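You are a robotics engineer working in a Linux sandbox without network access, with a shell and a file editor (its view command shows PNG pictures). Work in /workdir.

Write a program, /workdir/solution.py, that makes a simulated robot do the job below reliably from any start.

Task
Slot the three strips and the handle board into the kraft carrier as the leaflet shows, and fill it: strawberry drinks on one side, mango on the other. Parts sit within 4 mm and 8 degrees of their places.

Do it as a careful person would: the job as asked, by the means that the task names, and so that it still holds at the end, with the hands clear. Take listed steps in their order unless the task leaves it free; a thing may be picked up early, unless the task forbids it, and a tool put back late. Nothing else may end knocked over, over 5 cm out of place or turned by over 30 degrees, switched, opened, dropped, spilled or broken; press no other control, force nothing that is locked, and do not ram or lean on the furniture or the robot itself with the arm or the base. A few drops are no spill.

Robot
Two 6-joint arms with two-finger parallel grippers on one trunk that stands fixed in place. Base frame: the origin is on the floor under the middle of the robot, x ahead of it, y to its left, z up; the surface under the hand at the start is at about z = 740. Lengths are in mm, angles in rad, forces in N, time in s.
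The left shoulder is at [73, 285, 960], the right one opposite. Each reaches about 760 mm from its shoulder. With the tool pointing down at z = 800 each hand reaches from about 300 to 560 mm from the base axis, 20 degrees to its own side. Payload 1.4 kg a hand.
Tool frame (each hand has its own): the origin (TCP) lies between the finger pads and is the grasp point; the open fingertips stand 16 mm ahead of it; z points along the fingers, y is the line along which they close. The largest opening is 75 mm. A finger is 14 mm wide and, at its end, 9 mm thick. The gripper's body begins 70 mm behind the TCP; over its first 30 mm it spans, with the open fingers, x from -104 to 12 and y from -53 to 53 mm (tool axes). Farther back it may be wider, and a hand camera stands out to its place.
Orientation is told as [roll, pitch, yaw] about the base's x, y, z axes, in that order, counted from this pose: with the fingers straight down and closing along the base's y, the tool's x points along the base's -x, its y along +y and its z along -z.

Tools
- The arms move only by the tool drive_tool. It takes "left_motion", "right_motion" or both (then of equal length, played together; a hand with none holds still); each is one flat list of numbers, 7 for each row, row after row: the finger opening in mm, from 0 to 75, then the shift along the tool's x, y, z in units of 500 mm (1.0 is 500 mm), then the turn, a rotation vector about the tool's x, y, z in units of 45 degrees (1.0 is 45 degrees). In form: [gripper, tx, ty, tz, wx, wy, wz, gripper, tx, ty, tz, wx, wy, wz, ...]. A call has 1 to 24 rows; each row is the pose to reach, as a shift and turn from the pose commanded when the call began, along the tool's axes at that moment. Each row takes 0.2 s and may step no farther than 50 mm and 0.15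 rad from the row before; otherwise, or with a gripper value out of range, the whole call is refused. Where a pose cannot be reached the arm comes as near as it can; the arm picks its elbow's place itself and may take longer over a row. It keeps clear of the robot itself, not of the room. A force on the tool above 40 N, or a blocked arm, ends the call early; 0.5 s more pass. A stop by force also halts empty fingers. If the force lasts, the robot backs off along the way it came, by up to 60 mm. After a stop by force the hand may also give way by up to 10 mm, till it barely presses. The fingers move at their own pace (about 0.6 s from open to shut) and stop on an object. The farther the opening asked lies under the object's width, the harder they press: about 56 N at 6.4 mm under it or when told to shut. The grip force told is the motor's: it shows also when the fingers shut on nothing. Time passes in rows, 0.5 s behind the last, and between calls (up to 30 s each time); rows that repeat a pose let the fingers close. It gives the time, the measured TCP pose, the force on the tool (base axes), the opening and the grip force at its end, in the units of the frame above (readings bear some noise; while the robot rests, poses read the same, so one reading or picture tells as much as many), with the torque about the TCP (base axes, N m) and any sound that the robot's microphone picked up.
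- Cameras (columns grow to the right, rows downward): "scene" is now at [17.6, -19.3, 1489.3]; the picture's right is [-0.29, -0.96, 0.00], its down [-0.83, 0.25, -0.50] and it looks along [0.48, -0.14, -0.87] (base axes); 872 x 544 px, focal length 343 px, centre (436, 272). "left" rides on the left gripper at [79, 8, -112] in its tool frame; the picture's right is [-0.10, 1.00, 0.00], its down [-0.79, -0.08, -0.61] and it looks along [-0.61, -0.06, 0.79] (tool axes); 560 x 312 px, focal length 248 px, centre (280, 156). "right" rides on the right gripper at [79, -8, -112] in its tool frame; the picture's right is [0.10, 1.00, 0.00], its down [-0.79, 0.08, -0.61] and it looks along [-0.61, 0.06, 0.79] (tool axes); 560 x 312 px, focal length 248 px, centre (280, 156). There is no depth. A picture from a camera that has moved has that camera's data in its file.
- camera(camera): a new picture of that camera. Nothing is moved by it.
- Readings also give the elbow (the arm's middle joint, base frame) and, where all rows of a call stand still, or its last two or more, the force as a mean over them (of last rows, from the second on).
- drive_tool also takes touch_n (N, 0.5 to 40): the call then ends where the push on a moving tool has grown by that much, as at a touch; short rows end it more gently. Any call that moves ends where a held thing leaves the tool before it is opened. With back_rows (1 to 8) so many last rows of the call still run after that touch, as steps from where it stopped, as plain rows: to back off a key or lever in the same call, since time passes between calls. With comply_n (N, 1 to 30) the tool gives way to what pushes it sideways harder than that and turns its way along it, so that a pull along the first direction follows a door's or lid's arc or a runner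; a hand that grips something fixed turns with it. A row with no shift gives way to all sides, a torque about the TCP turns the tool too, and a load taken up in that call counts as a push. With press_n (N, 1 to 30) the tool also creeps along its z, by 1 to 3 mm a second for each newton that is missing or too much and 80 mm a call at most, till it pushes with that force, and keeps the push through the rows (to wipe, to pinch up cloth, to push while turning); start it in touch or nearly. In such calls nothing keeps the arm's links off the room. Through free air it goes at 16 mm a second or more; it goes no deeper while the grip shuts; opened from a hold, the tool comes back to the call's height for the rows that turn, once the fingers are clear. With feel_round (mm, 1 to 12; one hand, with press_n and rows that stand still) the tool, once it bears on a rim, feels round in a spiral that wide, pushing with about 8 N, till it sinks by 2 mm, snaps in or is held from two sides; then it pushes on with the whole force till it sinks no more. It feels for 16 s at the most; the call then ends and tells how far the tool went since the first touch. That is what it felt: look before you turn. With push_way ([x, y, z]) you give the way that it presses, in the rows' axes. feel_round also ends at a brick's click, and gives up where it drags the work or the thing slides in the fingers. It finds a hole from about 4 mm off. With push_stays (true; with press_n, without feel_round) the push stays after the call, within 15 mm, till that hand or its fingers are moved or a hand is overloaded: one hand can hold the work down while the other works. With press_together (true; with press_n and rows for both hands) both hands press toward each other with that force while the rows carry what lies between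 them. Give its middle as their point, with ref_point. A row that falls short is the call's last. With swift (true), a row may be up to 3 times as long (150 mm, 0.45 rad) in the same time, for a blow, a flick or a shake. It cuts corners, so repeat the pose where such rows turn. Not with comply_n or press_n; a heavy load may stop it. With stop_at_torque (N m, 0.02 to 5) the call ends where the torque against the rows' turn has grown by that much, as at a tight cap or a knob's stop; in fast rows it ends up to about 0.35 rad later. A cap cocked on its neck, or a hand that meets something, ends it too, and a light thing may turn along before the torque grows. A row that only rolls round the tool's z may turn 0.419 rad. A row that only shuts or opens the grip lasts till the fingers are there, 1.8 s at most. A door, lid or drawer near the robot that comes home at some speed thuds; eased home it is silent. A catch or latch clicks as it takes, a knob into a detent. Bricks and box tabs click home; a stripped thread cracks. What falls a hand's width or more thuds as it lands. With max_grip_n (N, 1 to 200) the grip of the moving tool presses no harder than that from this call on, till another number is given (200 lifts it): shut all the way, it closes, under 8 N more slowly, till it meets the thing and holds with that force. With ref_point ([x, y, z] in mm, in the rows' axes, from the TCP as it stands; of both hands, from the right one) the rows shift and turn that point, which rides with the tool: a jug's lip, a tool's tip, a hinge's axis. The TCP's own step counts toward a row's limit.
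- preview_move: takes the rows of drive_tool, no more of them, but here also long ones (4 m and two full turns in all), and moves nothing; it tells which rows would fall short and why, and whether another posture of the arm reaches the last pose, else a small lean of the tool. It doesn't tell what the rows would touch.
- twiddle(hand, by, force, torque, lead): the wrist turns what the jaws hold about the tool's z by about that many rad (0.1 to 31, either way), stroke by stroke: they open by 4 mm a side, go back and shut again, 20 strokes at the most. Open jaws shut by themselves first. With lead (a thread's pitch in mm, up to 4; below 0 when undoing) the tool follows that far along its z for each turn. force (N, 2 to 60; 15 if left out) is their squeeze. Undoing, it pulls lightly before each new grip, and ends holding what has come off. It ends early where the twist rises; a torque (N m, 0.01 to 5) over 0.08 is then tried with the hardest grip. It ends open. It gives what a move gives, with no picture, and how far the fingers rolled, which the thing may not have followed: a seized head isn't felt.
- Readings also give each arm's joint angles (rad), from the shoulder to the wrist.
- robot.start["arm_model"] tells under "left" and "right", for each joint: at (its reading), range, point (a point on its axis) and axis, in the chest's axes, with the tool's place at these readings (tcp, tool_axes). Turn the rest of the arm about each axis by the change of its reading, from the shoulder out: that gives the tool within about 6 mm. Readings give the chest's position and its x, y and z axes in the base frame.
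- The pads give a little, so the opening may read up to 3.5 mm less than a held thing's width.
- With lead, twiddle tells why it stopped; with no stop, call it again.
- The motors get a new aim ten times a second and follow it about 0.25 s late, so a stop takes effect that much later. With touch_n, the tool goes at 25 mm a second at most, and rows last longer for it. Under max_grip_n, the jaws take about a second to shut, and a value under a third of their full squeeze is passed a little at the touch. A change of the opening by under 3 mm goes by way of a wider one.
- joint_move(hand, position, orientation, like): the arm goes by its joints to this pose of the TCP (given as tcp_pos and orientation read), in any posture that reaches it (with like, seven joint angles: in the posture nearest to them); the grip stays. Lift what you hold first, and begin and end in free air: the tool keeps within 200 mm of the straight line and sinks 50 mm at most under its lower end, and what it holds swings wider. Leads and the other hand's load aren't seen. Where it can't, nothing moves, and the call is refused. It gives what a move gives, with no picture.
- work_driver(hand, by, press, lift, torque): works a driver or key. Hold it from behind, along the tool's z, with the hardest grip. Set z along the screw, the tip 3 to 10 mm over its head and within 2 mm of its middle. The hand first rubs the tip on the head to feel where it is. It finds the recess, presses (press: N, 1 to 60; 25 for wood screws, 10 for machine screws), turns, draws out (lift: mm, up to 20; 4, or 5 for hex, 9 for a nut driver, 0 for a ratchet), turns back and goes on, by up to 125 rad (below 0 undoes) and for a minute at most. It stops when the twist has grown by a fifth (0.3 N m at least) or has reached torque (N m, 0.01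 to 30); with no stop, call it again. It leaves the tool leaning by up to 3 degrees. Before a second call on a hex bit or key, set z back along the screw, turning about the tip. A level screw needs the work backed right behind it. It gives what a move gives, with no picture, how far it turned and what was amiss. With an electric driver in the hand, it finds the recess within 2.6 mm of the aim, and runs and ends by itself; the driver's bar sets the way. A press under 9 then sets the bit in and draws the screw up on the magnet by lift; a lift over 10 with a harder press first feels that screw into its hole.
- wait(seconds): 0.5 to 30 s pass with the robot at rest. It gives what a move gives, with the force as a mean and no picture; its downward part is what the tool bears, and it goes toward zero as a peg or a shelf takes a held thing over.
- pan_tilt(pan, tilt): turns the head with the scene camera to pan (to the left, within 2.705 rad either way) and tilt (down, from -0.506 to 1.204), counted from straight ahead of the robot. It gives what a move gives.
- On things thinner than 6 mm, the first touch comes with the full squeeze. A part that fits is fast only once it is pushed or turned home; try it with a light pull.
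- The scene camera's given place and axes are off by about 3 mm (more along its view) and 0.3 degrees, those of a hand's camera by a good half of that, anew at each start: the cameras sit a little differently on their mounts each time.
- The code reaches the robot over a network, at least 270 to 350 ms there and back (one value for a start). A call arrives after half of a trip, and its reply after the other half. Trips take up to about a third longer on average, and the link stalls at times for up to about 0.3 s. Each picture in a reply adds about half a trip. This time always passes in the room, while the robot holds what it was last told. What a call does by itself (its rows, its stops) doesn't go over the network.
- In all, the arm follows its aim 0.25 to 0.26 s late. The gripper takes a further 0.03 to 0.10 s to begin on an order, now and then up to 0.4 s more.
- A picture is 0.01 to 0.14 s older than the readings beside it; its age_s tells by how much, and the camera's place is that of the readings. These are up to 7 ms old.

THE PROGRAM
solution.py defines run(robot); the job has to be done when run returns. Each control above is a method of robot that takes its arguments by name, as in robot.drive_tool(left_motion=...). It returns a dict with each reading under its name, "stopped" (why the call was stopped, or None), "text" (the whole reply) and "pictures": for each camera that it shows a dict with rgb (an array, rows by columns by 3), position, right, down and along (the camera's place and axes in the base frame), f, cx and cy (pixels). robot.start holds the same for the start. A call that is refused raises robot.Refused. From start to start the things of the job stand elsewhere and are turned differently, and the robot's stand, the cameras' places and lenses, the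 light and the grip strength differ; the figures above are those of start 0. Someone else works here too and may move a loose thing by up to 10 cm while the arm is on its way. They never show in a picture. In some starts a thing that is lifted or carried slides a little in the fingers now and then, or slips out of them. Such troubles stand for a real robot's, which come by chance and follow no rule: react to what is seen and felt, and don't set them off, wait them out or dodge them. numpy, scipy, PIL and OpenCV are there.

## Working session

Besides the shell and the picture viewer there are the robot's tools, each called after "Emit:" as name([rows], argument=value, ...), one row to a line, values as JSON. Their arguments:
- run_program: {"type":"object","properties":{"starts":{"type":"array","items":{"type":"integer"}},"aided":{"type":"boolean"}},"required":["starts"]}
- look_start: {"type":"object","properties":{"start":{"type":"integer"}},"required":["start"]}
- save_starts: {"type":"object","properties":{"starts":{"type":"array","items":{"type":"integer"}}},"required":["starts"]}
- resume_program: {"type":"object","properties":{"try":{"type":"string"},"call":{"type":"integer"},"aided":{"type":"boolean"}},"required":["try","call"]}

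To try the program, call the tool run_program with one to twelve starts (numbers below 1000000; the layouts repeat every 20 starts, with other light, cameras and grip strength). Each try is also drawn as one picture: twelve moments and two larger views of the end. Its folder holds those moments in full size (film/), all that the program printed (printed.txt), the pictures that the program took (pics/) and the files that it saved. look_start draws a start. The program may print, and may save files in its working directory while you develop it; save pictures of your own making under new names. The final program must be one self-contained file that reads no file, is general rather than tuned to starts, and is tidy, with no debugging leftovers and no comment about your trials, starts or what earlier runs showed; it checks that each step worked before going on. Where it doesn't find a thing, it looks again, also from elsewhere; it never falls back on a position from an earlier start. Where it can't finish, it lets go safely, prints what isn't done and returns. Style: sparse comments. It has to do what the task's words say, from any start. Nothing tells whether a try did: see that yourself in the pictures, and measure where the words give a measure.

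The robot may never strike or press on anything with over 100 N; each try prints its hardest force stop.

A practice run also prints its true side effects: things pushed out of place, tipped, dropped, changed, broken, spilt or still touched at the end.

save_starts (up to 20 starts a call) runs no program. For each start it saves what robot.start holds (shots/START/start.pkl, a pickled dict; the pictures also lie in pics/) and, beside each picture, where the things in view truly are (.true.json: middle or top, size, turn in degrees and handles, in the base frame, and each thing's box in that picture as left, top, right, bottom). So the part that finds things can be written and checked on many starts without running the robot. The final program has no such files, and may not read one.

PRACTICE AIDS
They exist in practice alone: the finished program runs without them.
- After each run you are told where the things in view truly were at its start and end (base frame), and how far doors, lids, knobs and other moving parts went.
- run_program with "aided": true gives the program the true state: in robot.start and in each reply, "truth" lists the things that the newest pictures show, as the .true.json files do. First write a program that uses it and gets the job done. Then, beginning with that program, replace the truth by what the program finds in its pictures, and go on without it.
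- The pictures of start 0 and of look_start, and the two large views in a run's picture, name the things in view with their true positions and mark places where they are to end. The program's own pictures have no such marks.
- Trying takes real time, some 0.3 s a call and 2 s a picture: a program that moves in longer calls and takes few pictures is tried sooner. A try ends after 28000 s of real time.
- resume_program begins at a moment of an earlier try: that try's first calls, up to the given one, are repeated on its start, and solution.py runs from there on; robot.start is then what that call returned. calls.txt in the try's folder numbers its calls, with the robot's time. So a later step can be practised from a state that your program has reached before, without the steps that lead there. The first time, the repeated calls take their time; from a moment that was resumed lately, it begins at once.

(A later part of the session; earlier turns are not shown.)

```bash
cd /workdir && cat src/scout.py && cat dev/t5.py
```

```text
ON_TABLE, UPRIGHT = spread_of(8, 8, .2, .1, .1, 4), spread_of(8, 8, .2, .1, .1, .01)
NUDGED, SHOVED = spread_of(1, 1, 0, 0, 0, .6), spread_of(8, 8, 0, 0, 0, 4)
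JOLTS = {CARRIER: SHOVED, STRIP: SHOVED, BOARD: SHOVED, BOTTLE: spread_of(8, 8, 0, 0, 0, 0)}
Region = namedtuple('Region', 'shape T')


def fallen(body):
    return body.T[2, 2] < np.cos(np.radians(12))


def anyhow(body, mm, degrees):
    """The covariance of a pose that is equally unsure every way."""
    spin = 0 if body.shape is BOTTLE else degrees
    return spread_of(mm, mm, mm, degrees, degrees, spin, about=pose(body.shape.middle))


class Scout(Station):
    """Knows the things of the job and their places, and finds them again when they have moved or fallen."""

    def __init__(self, robot):
        super().__init__(robot)
        self.holders = self.carrier, self.rack, self.stand = self.thing(CARRIER), self.thing(RACK), self.thing(STAND)
        self.leaflets = [self.thing(LEAFLET) for _ in range(2)]
        self.strips, self.board = [self.thing(STRIP) for _ in range(3)], self.thing(BOARD)
        self.bottles = {flavour: [self.thing(BOTTLE) for _ in range(4)] for flavour in FLAVOURS}
        self.cards = [*self.strips, self.board]
        self.colours = {card: 'card' for card in self.cards}
        self.colours.update({bottle: flavour for flavour in FLAVOURS for bottle in self.bottles[flavour]})
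        self.parts = list(self.colours)
        self.slots = {STRIP: (self.rack, [pose((0, y, FLOOR)) for y in RACK_Y]), BOARD: (self.stand, [pose(Z * FLOOR)])}
        for card, T in zip(self.cards, self.slots[STRIP][1] + self.slots[BOARD][1]):
            card.put(T, spread_of(1.5, .3, .2, 2, .2, .3), self.slots[card.shape][0])
        self.calibrated, self.near_side = [], None

    def seats(self, part):
        """Where the part may go, in the carrier's frame."""
        if part is self.board:
            return [pose(Z * FLOOR, turn(Z * a)) for a in (0, np.pi)]
        if part.shape is STRIP:
            return [pose((x, 0, FLOOR), turn(Z * a)) for x in SLOTS_X for a in (np.pi / 2, -np.pi / 2)]
        if self.near_side is None:
            self.near_side = -1 if self.carrier.T[0, 1] > 0 else 1
        side = self.near_side * (1 if self.colours[part] == FLAVOURS[0] else -1)
        return [pose((x, side * CELLS_Y, FLOOR)) for x in CELLS_X]

    def vacant(self, places, holder, part):
        taken = [other.local for other in self.whole(holder)[1] if other.shape is part.shape and other is not part]
        return [T for T in places if all(np.linalg.norm((there - T)[:3, 3]) > 15 for there in taken)]

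    def open_seats(self, part):
        return self.vacant(self.seats(part), self.carrier, part)[:4 if part.shape is BOTTLE else 2]

    def seated(self, part):
        if not part.known or part.parent is not self.carrier:
            return False
        if part.shape is STRIP and self.seated(self.board):
            return True
        level = np.cos(np.radians(7))
        return any(np.linalg.norm(T[:3, 3]) < 3.5 and T[2, 2] > level and (part.shape is BOTTLE or T[0, 0] > level)
                   for T in (inverse(seat) @ part.local for seat in self.seats(part)))

    def set_down(self, body, T):
        body.put(flat(*T[:2, 3], yaw_of(T)), UPRIGHT if body.shape is BOTTLE else ON_TABLE)

    def survey(self):
        """Checks on everything in a picture from the head, and looks in it for what is missing."""
        for arm in self.arms:
            self.park(arm)
        busy = self.busy()
        if busy:
            self.stand_by(busy, self.carrier)
        view = self.look()
        in_view = lambda body: not busy or view.open_at(view.pixels(apply(body.T, body.shape.skin))).mean() > .9
        if not self.leaflets[0].known:
            for leaflet, fit in zip(self.leaflets, find_leaflets(view)):
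                self.set_down(leaflet, fit.T)
        for holder in self.holders:
            if holder is self.carrier or in_view(holder):
                self.find_holder(view, holder)
        for part in filter(in_view, self.parts):
            if part.known and part.parent in (self.rack, self.stand) and part.parent.known:
                upper = apply(part.T, part.shape.face[part.shape.face[:, 2] > 20])
                part.known = bool(lookup(view, view.tints['card'], upper, 1).mean() > .45)
                part.loosen(spread_of(1, .2, .1, 3, .1, .2) * bool(self.calibrated))
            loose = part.parent in (None, self.carrier) and not self.seated(part)
            if part.known and part.shape is BOTTLE and not fallen(part) and part.parent not in self.arms:
                seen = capped(view, self.colours[part], part.T, [] if loose else self.standing([part]))
                part.known = bool(seen > (.6 if loose else .45))
            if part.known and loose:
                part.known = bool(self.measure(view, part, .55))
        self.find_drinks(view)
        return view

    def turn_head(self):
        self.robot.pan_tilt(pan=self.random.uniform(-.45, .25), tilt=self.random.uniform(1.0, 1.15))
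        self.head.loosen(spread_of(.5, .5, .5, .1, .1, .1))

    def find_holder(self, view, body):
        shape, parts = self.whole(body)
        others = [other for other in self.standing(parts) if other[0] is not BOTTLE]
        if not body.known:
            self.set_down(body, find_brown(view, shape, NEAR, FAR, -np.pi / 2, others).T)
        else:
            there = body.T[:2, 3]
            fit = find_brown(view, shape, there - 130, there + 130, yaw_of(body.T), others)
            if fit.score > refine(view, shape, body.T, body.T, loose_root(), others, (3, 2)).score + 3:
                self.set_down(body, fit.T)
            else:
                body.loosen(NUDGED * 4)
        body.known = bool(self.measure(view, body, .4, shape=shape, but=parts))

    def find_drinks(self, view):
        """Looks for the missing drinks among what stands on the table."""
        found = find_bottles(view, self.standing())
        for flavour, bottles in self.bottles.items():
            fits = [fit for kind, fit in found if kind == flavour and fit.share > .58]
            for bottle, fit in zip([b for b in bottles if not b.known], fits):
                self.set_down(bottle, fit.T)
                self.measure(view, bottle)

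    def find_holders(self):
        """Has the hands look for a carrier, rack or stand that the head did not find."""
        for holder in self.holders:
            needed = holder is self.carrier or any(card.parent is holder for card in self.cards)
            for arm in self.arms:
                region = Region(CARRIER, flat(380, 100 * arm.side, 0))
                if needed and not holder.known and self.face(arm, region, (300, 420)):
                    self.find_holder(self.look(arm), holder)
            if needed and not holder.known:
                raise Trouble('the carrier, the rack or the stand is not to be seen')

    def usual_places(self, part):
        """The vacant slots and cells that a part may have dropped into."""
        if part.shape is BOTTLE:
            cells = [pose((x, y, FLOOR)) for x in CELLS_X for y in (-CELLS_Y, CELLS_Y)]
            return [self.carrier.T @ T for T in self.vacant(cells, self.carrier, part)]
        holder, slots = self.slots[part.shape]
        return [body.T @ T for body, places in ((holder, slots), (self.carrier, self.seats(part)[::2]))
                for T in self.vacant(places, body, part)]

    def find_part(self, part, overview):
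        """Looks for a part that has fallen or is hidden: from the head, then closely from several places."""
        last = np.clip(part.T[:2, 3], (270, -380), (480, 220))
        regions = [flat(*last, np.pi / 2), self.carrier.T]
        regions += [flat(*last + self.random.uniform(-90, 90, 2), 1) for _ in range(2)]
        views, guesses, aim = [overview], self.usual_places(part), np.zeros(3)
        for _ in range(8):
            fit = find_fallen(views, part.shape, self.colours[part], self.standing(), guesses, self.random)
            part.put(fit.T, anyhow(part, 2, 2.5))
            middle = apply(fit.T, part.shape.middle)
            aimed, plain = np.linalg.norm(middle - aim) < 30, fit.share > .75 and fit.count > 50
            if len(views) > 1 and (aimed or plain) and fit.count > 25 and self.measure(views[-1], part, .56):
                if (np.abs(apply(inverse(self.carrier.T), middle)[:2]) < (89, 46)).all():
                    part.hand_to(self.carrier)
                return
            if fit.share > .45 and not aimed:
                target, aim, guesses = part, middle, guesses + [fit.T]
            else:
                part.known, target = False, Region(CARRIER, regions.pop(0)) if regions else None
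            if target is None:
                return
            arms = sorted(self.arms, key=lambda arm: self.random.normal(-arm.side * target.T[1, 3], 100))
            arm = next((arm for arm in arms if self.face(arm, target, (190, 310))), None)
            part.known = False
            if arm:
                views.append(self.arrive(arm))
                self.take_in(views[-1])
                if part.shape is BOTTLE:
                    self.find_drinks(views[-1])
            if part.known:
                return

    def calibrate(self, arm):
        """Finds the hand's camera on its mount from the fingers, and the joints' errors from the things."""
        for _ in range(3):
            if self.face(arm, self.carrier, (270, 380), 29):
                view = self.look(arm, masked=False)
                if arm.grip > 60:
                    self.measure(view, arm.fingers, shape=finger_shape(arm.width))
                self.mask(view)
                if self.locate(view):
                    self.take_in(view)
                    self.calibrated.append(arm)
                    return
        raise Trouble(f'the {arm.hand} camera does not find the things')

    def face(self, arm, body, distances=(170, 280), margin=25.0):
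        """Brings the hand's camera to a new place with a good view of the body; returns whether there is one."""
        self.park(self.other(arm))
        points = apply(body.T, body.shape.lines[::len(body.shape.lines) // 12, 0])
        return self.take_view(arm, points, lambda view: self.sharpness(view, body), distances, margin, stay=False)

    def arrive(self, arm):
        """A first picture after a long way."""
        view = self.look(arm)
        self.locate(view)
        return view

    def see_whole(self, view, body, need, jolt=None):
        """Measures the cards that stand in a thing, as each may lean, and then all of it together."""
        for part in self.whole(body)[1][1:]:
            if part.shape is not BOTTLE:
                self.measure(view, part, .62)
        shape, parts = self.whole(body)
        return self.measure(view, body, need, jolt, shape, parts)

    def see(self, view, body):
        """Makes sure of a thing's place; returns whether it is in the picture's field at all."""
        shape, parts = self.whole(body)
        if len(view.marks(shape, body.T, self.standing(parts))[0]) < 35:
            return False
        jolt = anyhow(body, 4, 4) if fallen(body) else JOLTS.get(body.shape)
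        if self.see_whole(view, body, .5 if body.shape is BOTTLE else .47, jolt) is False:
            body.loosen(SHOVED)
            body.known = body in self.holders
            raise Trouble('a thing is not where it was')
        return True

    def take_in(self, view, but=()):
        """Measures whatever else the picture shows well."""
        for thing in self.things:
            if thing.known and thing.parent is None and thing.shape is not LEAFLET and thing not in but:
                U = view.pixels(apply(thing.T, thing.shape.middle))
                if view.open_at(U) and np.linalg.norm(thing.T[:3, 3] - view.T[:3, 3]) < 400:
                    self.see_whole(view, thing, .65)

    def see_load(self, view, part):
        """Makes sure of how a part sits in the fingers."""
        before, slide = part.local, spread_of(3, .2, 3, .5, 6, .5, about=inverse(part.local) @ pose(Z * 8))
        if all(self.measure(view, part, .42, jolt) is False for jolt in (slide, 6 * slide + anyhow(part, 1, 2))):
            raise Trouble('the part in the fingers is not as it should be')
        if np.linalg.norm(unstep(inverse(before) @ part.local)[3:]) > .12:
            raise Trouble('a part has turned in the fingers')
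exec(open('/workdir/dev/ld.py').read())
import time
np.set_printoptions(suppress=True,precision=1,linewidth=220)
P=pickle.load(open('/workdir/runs/046_start62/pics.pkl','rb'))
j=state('046_start62',337); j0=state('046_start62',334); e=P[102]
v=View(dict(e['pic'],rgb=cv2.imdecode(e['pic']['rgb'],1)),j.head); v.free=np.unpackbits(e['free']).reshape(v.free.shape)
body=j.carrier; shape,parts=j.whole(body); others=[o for o in j.standing(parts) if o[0] is not BOTTLE]
show=lambda f: print(f.T[:3,3],'%.1f'%np.degrees(yaw_of(f.T)),'score %.1f share %.2f/%d'%(f.score,f.share,f.count))
print('true',j0.carrier.T[:3,3],np.degrees(yaw_of(j0.carrier.T)))
show(refine(v,shape,j0.carrier.T,j0.carrier.T,loose_root(),others,(3,2)))
show(refine(v,shape,body.T,body.T,loose_root(),others,(3,2)))
there=body.T[:2,3]
show(find_brown(v,shape,there-130,there+130,yaw_of(body.T),others))
width = np.abs(shape.lines[..., :2]).max((0, 1)).min() * .6
around = np.c_[grid((-width, -width), (width, width), width), np.full(9, 18)]
print(lookup(v,v.tints['brown'],j0.carrier.T[:3,3]+around))
```

```bash
cd /workdir && cat src/job.py && cat src/table.py
```

```text
STAGES = {STRIP: (50, 40, 32, 12, -2), BOARD: (58, 40, 30, 20, 10, -2), BOTTLE: (59, 48, 38, 20, -1)}


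class Job(Planner):
    """The handling: every step is checked, and a Trouble leads to a new look at the whole table."""

    def pick(self, part, arm, grip):
        holder = part.parent
        arm.span = span(part.shape, grip)
        arm.grip = opening(arm.span)
        self.travel(arm, self.headroom(arm, part.T @ grip, 30, 55, backed))
        for height in (16, 0):
            view = self.arrive(arm) if height else self.look(arm)
            self.see(view, holder or part)
            if holder and part.shape is BOTTLE:
                self.see(view, part)
            self.take_in(view, [holder or part])
            goal = backed(part.T @ grip, height)
            if not arm.settle(goal, 2.5 if height else 1.3) or arm.miss(goal) > 6 + height / 4:
                self.snags.append(part.T @ grip)
                raise Trouble('the hand does not get to a part')
        if arm.span > 50:
            arm.slide(part.T @ grip @ pose(Z * 4), free=False)
        arm.jaws(0)
        if not (arm.holding() or arm.span == CARD < arm.width):
            self.snags.append(part.T @ grip)
            part.known = False
            raise Trouble('the fingers missed a part')
        self.take(arm, part)
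        above = self.headroom(arm, arm.T, 25, 75)
        if arm.slide(above, 12):
            arm.settle(above, 14)
        self.check_load(arm)
        self.see_load(self.look(arm), part)

    def take(self, arm, part):
        """Notes that the part now rides in the fingers; a pinched card is squared up between their pads."""
        part.hand_to(arm)
        arm.load, arm.setbacks, L = part, 0, part.local
        if arm.span == CARD:
            R = turn(np.cross(L[:3, 1], Y * np.sign(L[1, 1]))) @ L[:3, :3]
            pinch = inverse(L)[:3, 3] * (1, 0, 1)
            part.local, skew = pose(-R @ pinch, R), 1 + 10 * np.linalg.norm(L[::2, 1]) ** 2
            part.loosen(spread_of(.4 * skew, 20, .4 * skew, 20, .6 * skew, 20, about=pose(pinch)))
            part.tie(arm, part.local, sigmas(99, .15, 99, .25, 99, .25))
        else:
            spin = 0 if part.shape is BOTTLE else 1.5
            part.loosen(spread_of(1, 1, .5, 1.5, 1.5, spin, about=pose(apply(inverse(L), Z * 8))))
        arm.unsettle(.5)

    def watch(self, arm, part, seat):
        """Has the other hand look at the part and the carrier from the side; returns that hand in a list, if it can."""
        other, rim = self.other(arm), np.c_[rectangle(100, 80), np.full(4, RIM)]
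        points = np.vstack([apply(part.T, part.shape.lines[::5, 0]), apply(self.carrier.T, rim)])
        alike = [] if part.shape is BOTTLE else [(block_shape(178, 91, RIM), self.carrier.T)]
        worth = lambda view: self.sharpness(view, part, alike) + .5 * self.sharpness(view, self.carrier)
        arm.ahead = arm.chain.solve([self.aim(part, seat, height) for height in (0, 45)], arm.q)[0]
        placed = self.take_view(other, points, worth, (200, 380), stay=not self.troubles)
        arm.ahead = []
        if not placed:
            self.park(other)
            return []
        self.sight(part, [self.arrive(other)])
        return [other]

    def unsure(self, part):
        """The doubt in where the part's foot is over the carrier."""
        J = part.against(self.carrier)[:2]
        return np.sqrt(np.linalg.eigvalsh(J @ self.belief.P @ J.T)[-1])

    def sight(self, part, views):
        seen = [self.see(view, self.carrier) for view in views]
        for view in views:
            self.see_load(view, part)
        return any(seen)

    def aim(self, part, seat, height, aside=0.0):
        return self.carrier.T @ pose((0, aside * np.sign(seat[1, 3]), height)) @ seat @ inverse(part.local)

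    def off(self, part, seat):
        return unstep(inverse(self.carrier.T @ seat) @ part.T)

    def line_up(self, arm, part, seat, height, eyes):
        within = 1.3 if part.shape is BOTTLE else .9
        for _ in range(4):
            arm.settle(self.aim(part, seat, height), within, point=part.local[:3, 3], rise=.3)
            self.check_load(arm)
            if not self.sight(part, [self.look(eye) for eye in eyes]):
                raise Trouble('no camera sees the carrier')
            d = self.off(part, seat)
            if np.abs(d[:2]).max() < 1.3 * within and np.abs(d[3:]).max() < .025 * within:
                break

    def lower(self, arm, part, seat, heights):
        """Lowers the part from stage to stage; returns whether nothing held it up."""
        for height in heights:
            for _ in range(2):
                ran = arm.slide(self.aim(part, seat, height), 5, free=False)
                self.check_load(arm)
                if not ran:
                    return False
                if self.off(part, seat)[2] < max(height + 3, 1.8):
                    break
            else:
                return self.off(part, seat)[2] < 7
        return True

    def approach(self, arm, part, seat):
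        """The pose over the seat to come to first: high, and clear of what stands in the carrier."""
        hover, asides = STAGES[part.shape][0], (10, 20, 30) if part.shape is BOTTLE else (0,)
        shifts = np.array([(hover + up, aside) for up in range(6, 60, 8) for aside in asides])
        poses = np.array([self.aim(part, seat, *shift) for shift in shifts])
        q, room = arm.solve(poses)
        value = np.minimum(self.clearance(arm, q)[:, 0], 16) + shifts @ (.1, -.1) + 100 * np.minimum(room, .06)
        return poses[(value - 99 * (room < 0)).argmax()]

    def jostle(self):
        self.carrier.loosen(NUDGED)
        for part in self.whole(self.carrier)[1][1:]:
            part.loosen(spread_of(.1, .1, 0, .5, 0, 0))

    def insert(self, arm, part, seat):
        """Puts the part into its seat; returns the hands whose cameras watched."""
        hover, *stages = STAGES[part.shape]
        self.travel(arm, self.approach(arm, part, seat))
        blind = not self.sight(part, [self.arrive(arm)])
        if blind:
            self.watch(arm, part, seat)
        arm.slide(self.aim(part, seat, hover + 6, 4), 15)
        self.check_load(arm)
        eyes, target = [arm], seat
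        if blind or part.shape is not BOTTLE or self.unsure(part) > 1.2:
            eyes += self.watch(arm, part, seat)
        for _ in range(5):
            self.line_up(arm, part, target, hover, eyes)
            done = self.lower(arm, part, target, stages)
            self.jostle()
            if done:
                self.sight(part, [self.look(eyes[-1])])
                if np.abs(self.off(part, seat)[:3]).max() < 8:
                    return eyes
            if part.shape is BOTTLE:  # its label may catch on the side that it is pressed against
                target = seat @ pose(np.r_[self.random.normal(-1.2 * unit(self.off(part, seat)[:2]), .4), 0])
            part.loosen(spread_of(.3, .1, .5, .2, 1, .2, about=inverse(part.local)))
            arm.slide(raised(arm.T, hover - self.off(part, seat)[2]), 8, free=False)
            self.check_load(arm)
            self.sight(part, [self.look(eye) for eye in eyes])
        raise Trouble('a part would not go in')

    def let_go(self, arm, wider):
        arm.slide(arm.T, free=False)
        arm.jaws(arm.span + wider)
        arm.load = None
        arm.unsettle(.5)

    def release(self, arm, part, seat, eyes):
        self.let_go(arm, 9.2 if part.shape is BOTTLE else 11.5)
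        play = spread_of(.8, .8, .5, 1, 1, .01) if part.shape is BOTTLE else spread_of(.6, .25, 1, .7, .7, .3)
        part.put(raised(seat, FLOOR - seat[2, 3]), play, self.carrier)
        self.jostle()
        arm.slide(self.headroom(arm, arm.T, 30, 60), 12)
        view = self.look(eyes[-1])
        self.see(view, self.carrier)
        if self.measure(view, part, .42, spread_of(1, 1, 8, 2, 3, .01)) is False:
            part.known = False
            raise Trouble('a part is not in its place')

    def set_aside(self, arm):
        """Puts what the hand holds down on a bare spot, so that it can be taken with another grip."""
        part, T = arm.load, self.plan_rest(arm)
        if T is None:
            raise Trouble('there is no spot to put a part down on')
        self.travel(arm, raised(T @ inverse(part.local), 50))
        view = self.arrive(arm)
        self.take_in(view)
        self.see_load(view, part)
        short = fall(T @ inverse(part.local), arm.span)
        for height in (8, -2):
            arm.slide(raised(T @ inverse(part.local), height + short), 8, free=height > 0)
            self.check_load(arm)
        self.let_go(arm, opening(arm.span) - arm.span)
        if fallen(part):
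            part.put(raised(part.T, -short), anyhow(part, 2, 2))
        else:
            self.set_down(part, part.T)
            part.known = part.shape is BOTTLE
        arm.slide(self.headroom(arm, arm.T, 30, 70), 12)

    def hand_over(self, giver, T, grip):
        """Holds the card out at T, where the other hand takes it with that grip."""
        card, taker = giver.load, self.other(giver)
        self.park(taker)
        self.travel(giver, T @ inverse(card.local))
        taker.span, taker.grip = CARD, 22.0
        self.travel(taker, card.T @ grip @ pose(Z * -100))
        for distance in (55, 22, 0):
            self.check_load(giver)
            for arm in self.arms:
                self.see_load(self.look(arm), card)
            goal = card.T @ grip @ pose(Z * -distance)
            if taker.miss(goal) > 80:
                raise Trouble('the hands do not get to each other')
            taker.settle(goal, 1.3 + distance / 20)
        if taker.miss(card.T @ grip) > 5:
            taker.slide(taker.T @ pose(Z * -50))
            raise Trouble('the hands do not get to each other')
        taker.jaws(0)
        if not taker.holding():
            raise Trouble('the fingers missed a part')
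        self.take(taker, card)
        self.let_go(giver, 17)
        giver.slide(giver.T @ pose(Z * -70), 15)
        self.check_load(taker)
        self.see_load(self.look(taker), card)

    def deliver(self, arm):
        """Takes what the hand holds to its place or, where that grip won't do, a step nearer to it."""
        part, seat = arm.load, self.plan_seat(arm) if arm.setbacks % 4 < 3 else None
        if seat is not None:
            self.release(arm, part, seat, self.insert(arm, part, seat))
        elif part.shape is not BOTTLE and self.due(part) and arm.setbacks < 5 and (plan := self.plan_hand_over(arm)):
            self.hand_over(arm, *plan)
        else:
            self.set_aside(arm)

    def advance(self):
        """Does the next step of the job; returns False when none is left."""
        if self.busy():
            self.deliver(self.busy())
        elif all(map(self.seated, self.parts)):
            return False
        elif plan := next(filter(None, self.choices()), None):
            self.pick(*plan)
        else:
            raise Trouble('the next part is not to be seen, or out of reach')
        return True

    def withdraw(self, arm):
        """Takes the hand straight up out of whatever it was doing."""
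        arm.ahead = []
        arm.jaws(arm.grip)
        if arm.load and not arm.holding():
            arm.load.hand_to(None)
            arm.load.known, arm.load = False, None
        if not arm.load and arm.grip == 0:
            arm.jaws(min(arm.span + 12, 75))
        if arm.T[2, 3] < CLUTTER + 60:
            above = self.headroom(arm, arm.T, 10, np.clip(CLUTTER + 30 - arm.T[2, 3], 70, 130))
            if arm.slide(above, 12):
                arm.settle(above, 8)

    def take_stock(self):
        for arm in self.arms:
            self.withdraw(arm)
            if self.troubles % 3 == 2 and arm in self.calibrated:
                arm.doubt(.2)
                self.calibrated.remove(arm)
        if self.troubles > 1:
            self.turn_head()
        view = self.survey()
        self.find_holders()
        for arm in self.arms[::-1]:
            if arm not in self.calibrated:
                self.calibrate(arm)
        for part in self.parts:
            if not part.known:
                self.find_part(part, view)
        if not self.busy():
            self.clutter = Clutter(view, self.standing())

    def work(self):
        """Goes through the job, taking stock of the table at first, after any trouble and at the end."""
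        steps, most, fresh_look = 0, 0, True
        while self.troubles < 9 and steps < 30:
            try:
                if fresh_look:
                    self.take_stock()
                known = [part for part in self.parts if part.known]
                if self.advance():
                    fresh_look = not all(part.known for part in known)
                elif fresh_look:
                    return
                else:
                    fresh_look = True
            except (Trouble, self.robot.Refused, ValueError) as trouble:
                print('Looking again:', trouble)
                self.troubles, fresh_look = self.troubles + 1, True
                for arm in self.arms:
                    arm.setbacks += 1
            steps, done = steps + 1, sum(map(self.seated, self.parts))
            if done > most:
                self.troubles, self.snags, steps, most = 0, [], 0, done

    def finish(self):
        """Leaves the hands empty and clear, and tells what is not done."""
        for arm in self.arms:
            try:
                self.withdraw(arm)
                if arm.load:
                    self.set_aside(arm)
                self.park(arm)
            except (Trouble, self.robot.Refused):
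                if arm.load:
                    arm.slide(raised(arm.T, TABLE - arm.T[2, 3]), 5, free=False, touch_n=10)
                    self.let_go(arm, 17)
                    self.withdraw(arm)
        names = {STRIP: 'a strip', BOARD: 'the handle board', BOTTLE: 'a {} drink'}
        undone = [names[part.shape].format(self.colours[part]) for part in self.parts if not self.seated(part)]
        print('Not in place: ' + ', '.join(undone) if undone else 'The carrier is built and filled.')


def run(robot):
    job = Job(robot)
    try:
        job.work()
    finally:
        job.finish()


class Station:
    """The robot and the things on its table: looking at them, and moving between them."""
    MARGIN = 18.0

    def __init__(self, robot):
        self.robot, self.belief, self.things = robot, Belief(), []
        self.arms = [Arm(robot, self.belief, hand) for hand in ('left', 'right')]
        self.head, self.head_given = Body(self.belief), camera_pose(robot.start['pictures']['scene'])
        self.head.put(self.head_given, spread_of(3, 3, 4, .35, .35, .35))
        self.random, self.clutter = np.random.default_rng(0), None

    def thing(self, shape):
        self.things.append(Body(self.belief, shape))
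        return self.things[-1]

    def other(self, arm):
        return self.arms[arm is self.arms[0]]

    def busy(self):
        return next((arm for arm in self.arms if arm.load), None)

    def standing(self, but=()):
        things = [(thing.shape, thing.T) for thing in self.things if thing.known and thing not in but]
        return [(TRUNK, np.eye(4)), *things]

    def look(self, arm=None, masked=True):
        name = arm.hand if arm else 'scene'
        pic = self.robot.camera(camera=name)['pictures'][name]
        if arm:
            arm.note_pose(camera_pose(pic) @ inverse(arm.mount))
        else:
            self.head.local = camera_pose(pic) @ inverse(self.head_given) @ self.head.local
            self.head_given = camera_pose(pic)
        view = View(pic, arm.camera if arm else self.head)
        if masked:
            self.mask(view)
        return view

    def mask(self, view):
        view.T = view.camera.T
        for arm in self.arms:
            balls = () if view.camera is arm.camera else np.delete(arm.bulk(arm.q)[0], np.s_[11:-4], 0)
            load = [apply(arm.load.T, arm.load.shape.skin)] if arm.load and view.camera is self.head else []
            view.cover([apply(arm.T, hull) for hull in hand_hulls(arm.width)] + load, balls)

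    def whole(self, body):
        """The shape of a body together with what stands in it, and these things."""
        inside = [thing for thing in self.things if thing.known and thing.parent is body]
        return Group([(body.shape, np.eye(4))] + [(thing.shape, thing.local) for thing in inside]), [body] + inside

    def fit(self, view, body, shape, but, extra=0.0):
        """The best fit within what is believed of the body's pose, widened by the covariance extra."""
        view.T, J = view.camera.T, body.against(view.camera)
        root = np.linalg.cholesky(J @ self.belief.P @ J.T + extra + spread_of(.2, .2, .2, .1, .1, .1))
        return search(view, shape, body.T, root, self.standing(but))

    def measure(self, view, body, need=.45, jolt=None, shape=None, but=()):
        """Fits the body to the picture and learns from it; returns whether it was there (None if it can't tell).

        jolt is the covariance of a sudden shift, which is believed only where the picture speaks clearly for it.
        """
        shape, but = shape or body.shape, [body, *but]
        fit = self.fit(view, body, shape, but)
        if jolt is not None and fit.share < .8:
            wide = self.fit(view, body, shape, but, jolt)
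            if wide.score > fit.score + 2 + .06 * wide.count and wide.share > need + .1:
                body.loosen(jolt)
                fit = wide
        if fit.count < 12 or fit.share < need:
            return False if fit.count >= 12 and fit.share < .8 * need else None
        middle = pose(shape.middle)
        if fit.rough:
            floor = spread_of(1, 1, 1, .5, .5, .5, about=middle)
            self.belief.learn(body.against(view.camera), fit.info, fit.pull, floor)
            fit = self.fit(view, body, shape, but)
        if fit.share >= need:
            far = max(1, np.linalg.norm(apply(body.T, shape.middle) - view.T[:3, 3]) / 250)
            floor = spread_of(.15, .15, .2, .15, .15, .1, about=middle) * far ** 2
            self.belief.learn(body.against(view.camera), fit.info, fit.pull, floor)
        view.T = view.camera.T
        return True

    def locate(self, view, but=()):
        """Finds roughly where the camera is, from all that stands on the table taken as one rigid thing."""
        things = [thing for thing in self.things if thing.known and thing.shape is not LEAFLET and thing not in but
                  and thing.parent not in self.arms]
        anchor = min(things, key=lambda thing: np.linalg.norm(thing.T[:3, 3] - apply(view.T, Z * 200)))
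        shape = Group([(thing.shape, inverse(anchor.T) @ thing.T) for thing in things])
        fit = self.fit(view, anchor, shape, things, spread_of(1, 1, 1, .3, .3, .3))
        if fit.share < .42 or fit.count < 80:
            return False
        self.belief.learn(anchor.against(view.camera), fit.info, fit.pull, spread_of(2, 2, 2, .6, .6, .6))
        view.T = view.camera.T
        return True

    def clearance(self, arm, q, width=None, but=()):
        """For each posture, the room to the things, above all clutter, and to the other arm."""
        T, bulk = arm.chain.frames(q)[0], arm.bulk(q)
        balls = hand_balls(arm.grip if width is None else width)
        if arm.load and arm.load not in but:
            balls = np.vstack([balls, carried(arm.load.local[None], arm.load.shape.balls)[0]])
        balls = np.concatenate([carried(T, balls), bulk[:, 7:11]], 1)
        P, r = balls[..., :3].reshape(-1, 3), balls[..., 3].ravel()
        lowest = P[:, 2] - r
        room = np.minimum(lowest - TABLE, self.clutter.gap(P) - r) if self.clutter else lowest - TABLE
        for shape, at in self.standing([*but, arm.load]):
            near = np.abs(apply(inverse(at), P) - shape.box[0]) < shape.box[1] + r[:, None] + 30
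            near = near[:, 0] & near[:, 1] & near[:, 2]
            room[near] = np.minimum(room[near], gap(shape, at, P[near]) - r[near])
        other = self.other(arm)
        mine, others = arm.bulk(arm.as_read(q)), other.bulk(other.as_read([other.q, *other.ahead])).reshape(1, -1, 4)
        arms = np.minimum(apart(mine[:, 3:], others) - 22, arm.leeway(q) + 8)
        return np.c_[np.minimum(room.reshape(len(T), -1).min(1), 30), lowest.reshape(len(T), -1).min(1) - CLUTTER, arms]

    def route(self, arm, goal):
        """Joint angles on a free way to the posture goal, or None."""
        ends = np.array([arm.q, goal])
        poses, at_ends = arm.chain.frames(ends)[0], self.clearance(arm, ends)

        def slack(q):
            away = np.linalg.norm(arm.chain.frames(q)[0][:, None, :3, 3] - poses[:, :3, 3], axis=2)
            need = np.minimum((at_ends - 1.5 + .3 * away[..., None]).min(1), self.MARGIN)
            return (self.clearance(arm, q) - need).min(1)

        def leg(a, b):
            return np.linspace(a, b, int(np.abs((b - a) * (1.5, 1.5, 1.2, 1, 1, .6)).max() / .045) + 2)[1:]

        if slack(leg(*ends)).min() >= 0:
            return ends
        lifted, room = arm.solve(np.array([raised(T, h) for T in poses for h in (25, 50, 80, 120)]))
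        around = ends[0] + self.random.random((240, 1)).round(1) * (ends[1] - ends[0])
        around[:120] = np.repeat(ends, 60, 0)
        around += self.random.normal(0, (.1, .2, .2, .2, .05, .05), (240, 6)) * self.random.uniform(.2, 1.5, (240, 1))
        around[::3, 0] -= self.random.uniform(0, .8, 80)
        around = np.clip(around, arm.chain.low + .1, arm.chain.high - .1)
        nodes = np.vstack([lifted[room > .02], around[around[:, 2] > .45]])
        nodes = np.vstack([ends, nodes[slack(nodes) > 1]])
        cost = np.linalg.norm((nodes[:, None] - nodes) * (1.5, 1.5, 1.2, .7, .7, .3), axis=2)
        queue, came = [(0, 0, 0, 0)], {}
        for _ in range(500):
            while queue and queue[0][2] in came:
                heapq.heappop(queue)
            if not queue:
                break
            _, spent, i, before = heapq.heappop(queue)
            if i and slack(leg(nodes[before], nodes[i])).min() < 0:
                continue
            came[i] = before
            if i == 1:
                way = [1]
                while way[0]:
                    way.insert(0, came[way[0]])
                return nodes[way]
            for j in range(len(nodes)):
                heapq.heappush(queue, (spent + cost[i, j] + 1.5 * cost[j, 1], spent + cost[i, j] + .05, j, i))
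        return None

    def travel(self, arm, goal):
        q, room = arm.solve(goal)
        if room[0] < 0:
            raise Trouble(f'the {arm.hand} hand cannot reach {goal[:3, 3].round()}')
        if self.clearance(arm, q)[0, 2] < self.MARGIN:
            self.park(self.other(arm))
        way = self.route(arm, q[0])
        if way is None and not self.parked(self.other(arm)) and goal is not arm.rest:
            self.park(self.other(arm))
            way = self.route(arm, q[0])
        if way is None:
            raise Trouble(f'the {arm.hand} arm finds no free way to {goal[:3, 3].round()}')
        self.drive(arm, way)

    def drive(self, arm, way):
        rows = []
        for a, b in zip(way, way[1:]):
            t = np.linspace(0, 1, int(np.abs((b - a) * (1.4, 1.4, 1.2, 1, 1, .8)).max() / .085) + 3)[1:, None]
            rows.append(a + (b - a) * (.4 * t + .3 * (1 - np.cos(np.pi * t))))
        if not arm.follow(np.vstack(rows)):
            self.check_load(arm)
            raise Trouble(f'the {arm.hand} arm was stopped on its way')
        self.check_load(arm)

    def check_load(self, arm):
        if arm.load and not arm.holding():
            raise Trouble('a part slipped out of the fingers')

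    def parked(self, arm):
        return arm.miss(arm.rest) < 50

    def park(self, arm):
        if not arm.load and not self.parked(arm):
            self.travel(arm, arm.rest)

    def stand_by(self, arm, body):
        """Has a hand wait with its load well over the table, where it hides little round the body from the head."""
        height = arm.T[2, 3] + self.MARGIN + 8 - self.clearance(arm, arm.q)[0, 1]
        spots = self.random.uniform((250, -400, height), (520, 300, height), (1500, 3))
        spots = spots[self.clutter.inland(spots) > 70]
        poses = pose(spots) @ spun(self.random.uniform(-1.2, 1.2, len(spots))) @ pose(R=arm.T[:3, :3])
        q, room = arm.solve(poses)
        eye, bulk = self.head.T[:3, 3], arm.bulk(q)[:, :, None]
        rays = unit(apply(body.T, np.pad(grid((-120, -90), (120, 90), 60), ((0, 0), (0, 1)))) - eye)
        covered = (np.linalg.norm(np.cross(bulk[..., :3] - eye, rays), axis=3) < bulk[..., 3]).any(1).mean(1)
        value = np.minimum(self.clutter.inland(spots), 120) / 150 - 3 * covered - .1 * np.abs(q - arm.q).sum(1)
        free = (room > .08) & (self.clearance(arm, q) > self.MARGIN + 2).all(1)
        if free.any():
            self.travel(arm, poses[free][value[free].argmax()])

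    def headroom(self, arm, T, low, high, way=raised):
        """The highest pose, between low and high over T, up to which the hand can rise straight."""
        poses = np.array([way(T, height) for height in np.linspace(low, high, 8)])
        reachable = np.cumprod(arm.solve(poses)[1] > .025)
        return poses[max(reachable.sum() - 1, 0)]

    def lookouts(self, arm, points, distances, margin, stay):
        """Random free poses of the hand from which the points lie in its camera's field."""
        n, middle = 1500, points.mean(0)
        draw = lambda low, high: self.random.uniform(low, high, n)
        bearing = arm.bearing(pose(middle))
        poses = hand_pose(np.zeros(3), bearing + draw(-1.6, 1.6), draw(-.1, .9), draw(-.35, .35))
        view = View(self.robot.start['pictures'][arm.hand], arm.camera)
        view.cover([apply(arm.T, hull) for hull in hand_hulls(arm.width)], rim=6)
        view.T = arm.camera.local
        aims = view.T[:3, 3] + view.rays(np.c_[draw(90, 470), draw(50, 180)]) * draw(*distances)[:, None]
        poses[:, :3, 3] = middle - (poses[:, :3, :3] @ aims[..., None])[..., 0]
        if stay:
            poses[0] = arm.T
        U = view.pixels((points - poses[:, None, :3, 3]) @ poses[:, :3, :3])
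        poses = poses[(view.open_at(U).mean(1) > .7) & ((U > 8) & (U < view.size - 8)).all((1, 2))
                      & (poses[:, 2, 3] > CLUTTER + 25)]
        if arm.load:
            poses = poses[self.clutter.inland(poses[:, :3, 3]) > 70]
        if len(poses):
            q, room = arm.solve(poses)
            poses, q = poses[room > .12], q[room > .12]
        return list(poses[(self.clearance(arm, q) > (margin, 20, self.MARGIN + 4)).all(1)]) if len(poses) else []

    def take_view(self, arm, points, worth, distances, margin=25.0, stay=True):
        """Brings the hand's camera to where it sees the points best, by worth(view); returns whether it can."""
        poses, options, view = [], [], View(self.robot.start['pictures'][arm.hand], arm.camera)
        for _ in range(5):
            if len(poses) < 30:
                poses += self.lookouts(arm, points, distances, margin, stay)
        for T in poses[:60]:
            view.T, view.free = T @ arm.camera.local, np.ones_like(view.free)
            other = self.other(arm)
            view.cover([apply(at, hull) for at, width in ((T, arm.width), (other.T, other.width))
                        for hull in hand_hulls(width)], np.delete(other.bulk(other.q)[0], np.s_[11:-4], 0))
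            options.append((worth(view) + .4 * (arm.miss(T) < 1), T))
        barred = []
        for _, T in sorted(options, key=lambda option: -option[0]):
            if arm.miss(T) < 1:
                return True
            if len(barred) < 4 and all(np.linalg.norm((T - other)[:3, 3]) > 80 for other in barred):
                way = self.route(arm, arm.solve(T)[0][0])
                if way is not None:
                    self.drive(arm, way)
                    return True
                barred.append(T)
        return False

    def sharpness(self, view, body, alike=()):
        """How well a picture from there would fix the body's pose; edges in front of alike things count little."""
        mid, half = view.marks(body.shape, body.T, self.standing([body]), 10.0)
        U, _, normals = view.normals(body.T, mid, half)
        scale = np.repeat([1, body.shape.radius / 2], 3)
        J = view.jacobian(body.T, mid, normals) @ carry(pose(-body.shape.middle)) / scale
        J[hidden(view.T[:3, 3], view.on_level(U, TABLE), alike)] *= .5
        return -np.log(np.trace(np.linalg.inv(J.T @ J + np.eye(6) / 9)))
```

```bash
cd /workdir && cat dev/sub.py && cat dev/mk && cat mk.sh && cat dev/st.sh && cat dev/ld.py && cat dev/harness.py dev/drop.py dev/e9.py
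```

```text
def sub(p,*pairs):
    p='/workdir/'+(p if '/' in p else 'src/%s.py'%p); s=open(p).read()
    for a,b in pairs:
        assert s.count(a)==1,(p,a,s.count(a)); s=s.replace(a,b)
    open(p,'w').write(s)
#!/bin/bash
cd /workdir; ./mk.sh dev/harness.py dev/drop.py dev/cfg.py dev/e9.py; date
#!/bin/bash
cd /workdir; cat src/{head,geom,chain,vis,shapes,world,arm,find,table,scout,plan,job}.py "$@" > solution.py; python -m py_compile solution.py
#!/bin/bash
for d in /workdir/runs/$1*; do echo "## ${d##*/}"; grep -E '^(====|TROUBLE|DROP|  FALLEN|  rescue|Traceback|[A-Za-z]*Error)| look .* scene' $d/trace.txt | awk '/ look /{l=$2;next} /FALLEN/{print $0,"@"l;next} {print}' | sed -e 's/  */ /g' -e 's/==== //' -e "s/np.str_//" | cut -c1-140 | awk '/^(PICK|INSERT)/{printf "%s %s %s; ",$1,$2,substr($3,1,1);next}{print}'; echo; done
exec(open('/workdir/dev/load.py').read())
def state(run,n):
    class U(pickle.Unpickler):
        def persistent_load(s,k): return R if k=='robot' else globals()[k]
        def find_class(s,m,n): return globals()[n] if n in globals() and m.startswith('<') else super().find_class(m,n)
    class R: pass
    d=glob.glob('/workdir/runs/%s*'%run)[0]
    j,R.start,_=U(open(d+'/state%d.pkl'%n,'rb')).load(); return j


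import pickle, time, os, sys, traceback
np.set_printoptions(suppress=True, precision=1, linewidth=200)
LOG, PICS = open('trace.txt', 'w'), []
def say(*a): print(*a, file=LOG, flush=True)
def name(job, b):
    for k, v in vars(job).items():
        if k in ('parts','cards'): continue
        if v is b: return k
        if isinstance(v, list) and any(x is b for x in v) and k != 'things': return k[:-1] + str([x is b for x in v].index(True))
    for k, v in job.bottles.items():
        if b in v: return k[0] + str(v.index(b))
    return 'fingers'
def six(d): return '[%.2f %.2f %.2f | %.1f %.1f %.1f]' % (*d[:3], *np.degrees(d[3:]))
class Spy:
    def __init__(s, r): s.r, s.start, s.Refused, s.n, s.last = r, r.start, r.Refused, 0, None
    def __getattr__(s, k):
        def f(**a):
            o = getattr(s.r, k)(**a); s.n += 1; s.last = o
            if k == 'camera': s.pic = o
            elif o['stopped'] or 'out of reach' in o['text']:
                say('   !!', s.n, o['stopped'], [l for l in o['text'].split('\n') if 'reach' in l]); print('call', s.n, 'stopped:', o['stopped'])
            return o
        return f
FITS = []
def spy(cls, fn, after):
    old = getattr(cls, fn)
    def f(*a, **k):
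        r = old(*a, **k); after(r, *a, **k); return r
    setattr(cls, fn, f)
def before(cls, fn, pre):
    old = getattr(cls, fn)
    def f(*a, **k):
        pre(*a, **k); return old(*a, **k)
    setattr(cls, fn, f)
_refine, _search = refine, search
def refine(*a, **k):
    f = _refine(*a, **k); FITS.append(f); return f
def search(*a, **k):
    n = len(FITS); f = _search(*a, **k); del FITS[n:]; FITS.append(f); return f
def on_look(v, job, arm=None, **k):
    o = job.robot.pic; hand = arm.hand if arm else 'scene'
    v.entry = dict(pic=o['pictures'][hand], hand=hand, truth=o.get('truth'), call=job.robot.n); PICS.append(v.entry); snap(job, v)
    say(' look', len(PICS) - 1, hand, 'call', job.robot.n)
def snap(job, v):
    v.entry.update(T=v.camera.T, free=np.packbits(v.free), things=[(name(job, b), b.T) for b in job.things if b.known], arms=[(a.T, a.width) for a in job.arms])
_measure = Station.measure
def measure(job, v, b, *a, **k):
    FITS.clear(); T0 = inverse(v.camera.T) @ b.T; ok = _measure(job, v, b, *a, **k); snap(job, v)
    m = pose(b.shape.middle) if b.shape else np.eye(4)
    say('    ', name(job, b), 'ok' if ok else 'none' if ok is None else 'FAIL', ' '.join('%.2f/%d' % (f.share, f.count) for f in FITS), six(unstep(inverse(T0 @ m) @ inverse(v.camera.T) @ b.T @ m)) if ok else '')
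    return ok
Station.measure = measure
spy(Station, 'look', on_look)
_locate = Station.locate
def locate(job, v, *a, **k):
    FITS.clear(); T0 = v.camera.T; ok = _locate(job, v, *a, **k); snap(job, v)
    say('     locate', 'ok' if ok else 'FAIL', ' '.join('%.2f/%d' % (f.share, f.count) for f in FITS), six(unstep(inverse(T0) @ v.camera.T))); return ok
Station.locate = locate
spy(Job, 'unsure', lambda r, *a: say('   unsure %.2f' % r))
spy(Station, 'travel', lambda r, j, arm, goal: say(' travel', arm.hand, goal[:3, 3], 'yaw %.0f tilt %.0f' % (np.degrees(np.arctan2(-goal[0, 1], goal[1, 1])), -np.degrees(np.arcsin(goal[2, 0]))), 'miss %.1f' % arm.miss(goal)))
spy(Arm, 'slide', lambda r, arm, goal, *a, **k: say('  slide', arm.hand, goal[:3, 3], 'err', arm.T[:3, 3] - goal[:3, 3], '%.1f°' % np.degrees(np.linalg.norm(unstep(inverse(goal) @ arm.T)[3:])), 'F', arm.robot.last[arm.hand + '_wrist_force'], 'w', arm.width))
spy(Arm, 'jaws', lambda r, arm, w, **k: say('  jaws', arm.hand, w, '->', arm.width))
spy(Job, 'off', lambda r, j, p, s: p.parent is j.carrier or say('   off', six(r)))
JOINTS=[]
_follow=Arm.follow
def follow(arm,path,free=True,**k):
    x=arm.belief.x; e=dict(hand=arm.hand,read0=arm.read.copy(),aim0=arm.aim.copy(),q0=arm.q,path=np.array(path),off=x[arm.offset]+x[arm.play],lash=x[arm.lash],band=arm.band(path[-1]),free=free,load=arm.load is not None)
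    r=_follow(arm,path,free,**k); e.update(read1=arm.read.copy(),aim1=arm.aim.copy(),sent=arm.sent,q1=arm.q,call=arm.robot.n); JOINTS.append(e); return r
Arm.follow=follow
before(Arm,'send',lambda arm,aims,**k: setattr(arm,'sent',np.array(aims)))
SHAPES=('CARRIER', 'RACK', 'STAND', 'LEAFLET', 'STRIP', 'BOARD', 'BOTTLE', 'TRUNK')
def checkpoint(job):
    r = job.robot
    class P(pickle.Pickler):
        def persistent_id(s, o):
            if o is r: return 'robot'
            if isinstance(o, Shape): return next((k for k in SHAPES if globals()[k] is o), None)
            return o.__name__ if isinstance(o, type) and globals().get(o.__name__) is o and o.__module__.startswith('<') else None
    with open('state%d.pkl' % r.n, 'wb') as f: P(f).dump((job, r.start, r.n))
    say('CHECKPOINT', r.n, 'cpu %.0f' % time.process_time())
def restore(path, robot):
    class U(pickle.Unpickler):
        def persistent_load(s, k): return robot if k == 'robot' else globals()[k]
    job, robot.start, robot.n = U(open(path, 'rb')).load()
    return job
def finish(job):
    for e in PICS: e['pic'] = dict(e['pic'], rgb=cv2.imencode('.png', e['pic']['rgb'][..., :3])[1])
    pickle.dump(PICS, open('pics.pkl', 'wb')); pickle.dump(JOINTS, open('joints.pkl', 'wb'))
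    for a in job.arms: say(a.hand, 'offset', job.belief.x[a.offset] * 1e3, 'lash %.1f' % (job.belief.x[a.lash] * 1e3), 'friction', a.friction * 10)
FALLS=[]
_find_fallen=find_fallen
def find_fallen(views,shape,tint,others,guesses,random):
    t0=time.process_time(); f=_find_fallen(views,shape,tint,others,guesses,random)
    key=lambda s:[k for k in ('CARRIER','RACK','STAND','LEAFLET','STRIP','BOARD','BOTTLE','TRUNK') if globals()[k] is s][0]
    FALLS.append(dict(looks=[[e is v.entry for e in PICS].index(True) for v in views],Ts=[v.T for v in views],shape=key(shape),tint=tint,others=[(key(s),T) for s,T in others],guesses=list(guesses),T=f.T))
    pickle.dump(FALLS,open('falls.pkl','wb')); m=apply(f.T,shape.middle)
    want={'BOTTLE':tint,'STRIP':'cross strip','BOARD':'handle board'}[key(shape)]
    near=min([np.linalg.norm(m-t['centre']) for v in views for t in v.entry['truth'] or [] if t['name'].startswith(want)]+[999])
    say('  FALLEN',key(shape),tint,len(views),m,'axis',f.T[:3,2],'%.2f/%d'%(f.share,f.count),'truth off %.0f'%near,'cpu %.0f'%(time.process_time()-t0)); return f
before(Job,'set_aside',lambda j,a: say('==== ASIDE',name(j,a.load),a.hand))
before(Job,'hand_over',lambda j,a,T,G: say('==== HANDOVER',name(j,a.load),a.hand,T[:3,3]))
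spy(Job,'plan_rescue',lambda r,j,p,T,*a: bool(a) or say('  rescue %.1f'%r[0],r[1] and r[1].hand,r[2] is not None and r[2][:3,3]))
DROP=dict(p=.45,kinds='SBb',phases=('lift','travel','hover'),seed=0,most=99)
class Dropper:
    def __init__(s): s.plan=None; s.phase=None; s.n=0; s.rng=None
D=Dropper()
def _arm_pick(j,p,a,G):
    if D.rng is None: D.rng=np.random.default_rng(int(abs(j.robot.start['left_tcp_pos'][0])*10)+DROP['seed'])
    kind='b' if p.shape is BOTTLE else 'S' if p.shape is STRIP else 'B'
    D.phase='lift'; D.plan=None
    if kind in DROP['kinds'] and not getattr(p,'dropped',0) and D.n<DROP['most'] and D.rng.random()<DROP['p']: D.plan=(D.rng.choice(DROP['phases']),D.rng.uniform(*DROP.get('when',(.15,.95))))
before(Job,'pick',_arm_pick)
before(Job,'deliver',lambda j,a: setattr(D,'phase','travel'))
before(Job,'line_up',lambda j,*a: setattr(D,'phase','late'))
_slide=Arm.slide
def slide(arm,*a,**k):
    if arm.load and D.phase=='travel': D.phase='hover'
    return _slide(arm,*a,**k)
Arm.slide=slide
_send=Arm.send
def send(arm,aims,**k):
    if arm.load and D.plan and D.plan[0]==D.phase and len(aims)>=2 and arm.grip==0:
        r=arm.robot; at=min(int(D.plan[1]*len(aims)),len(aims)-1); say('DROP',D.plan,at,len(aims)); print('inject',D.plan[0],'call',r.n); D.plan=None; D.n+=1; arm.load.dropped=1
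        aims=np.vstack([aims,[aims[-1]]*6]); count=[0]
        class W:
            def drive_tool(s,**a):
                key=arm.hand+'_motion'; rows=np.reshape(a[key],(-1,7))
                for row in rows:
                    if at<=count[0]<at+4: row[0]=min(75,arm.span+22)
                    count[0]+=1
                return r.drive_tool(**dict(a,**{key:rows.ravel().tolist()}))
        arm.robot=W()
        try: return _send(arm,aims,**k)
        finally: arm.robot=r
    return _send(arm,aims,**k)
Arm.send=send
class Enough(Exception): pass
def _enough(j):
    checkpoint(j)
    if sum(map(j.seated,j.parts))>=globals().get('STOP',99) or j.troubles>=globals().get('MOST',5): raise Enough
before(Job,'advance',_enough); before(Job,'take_stock',_enough)
before(Job,'pick',lambda j,p,a,G: say('==== PICK',name(j,p),a.hand,'span',span(p.shape,G),'at',G[:3,3],'z',(p.T@G)[:3,2],'y',(p.T@G)[:3,1]))
before(Job,'insert',lambda j,a,p,s: say('==== INSERT',name(j,p),a.hand))
_print=print
def print(*a,**k):
    if a and a[0]=='Looking again:': say('TROUBLE',*a[1:])
    _print(*a,**k)
def run(robot):
    spy_=Spy(robot); R=globals().get('RESUME')
    if R and R.endswith('start.pkl'):
        s=pickle.load(open(R,'rb')); s.update(robot.wait(seconds=.5)); s['pictures']={k:robot.camera(camera=k)['pictures'][k] for k in ('scene','left','right')}; spy_.start=s
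        job=Job(spy_); globals().get('HOOK',id)(job)
    elif R:
        job=restore(R,spy_); globals().get('HOOK',id)(job)
        if globals().get('GO'):
            t=job.take_stock; job.take_stock=lambda: job.__dict__.pop('take_stock')
    else: job=Job(spy_)
    try:
        job.work()
    except Enough: pass
    except Exception as e:
        say(traceback.format_exc()); print('CRASH',repr(e)[:100])
    else:
        job.finish()
    print('seated',sum(map(job.seated,job.parts)),'cpu %.0f'%time.process_time()); finish(job)
```

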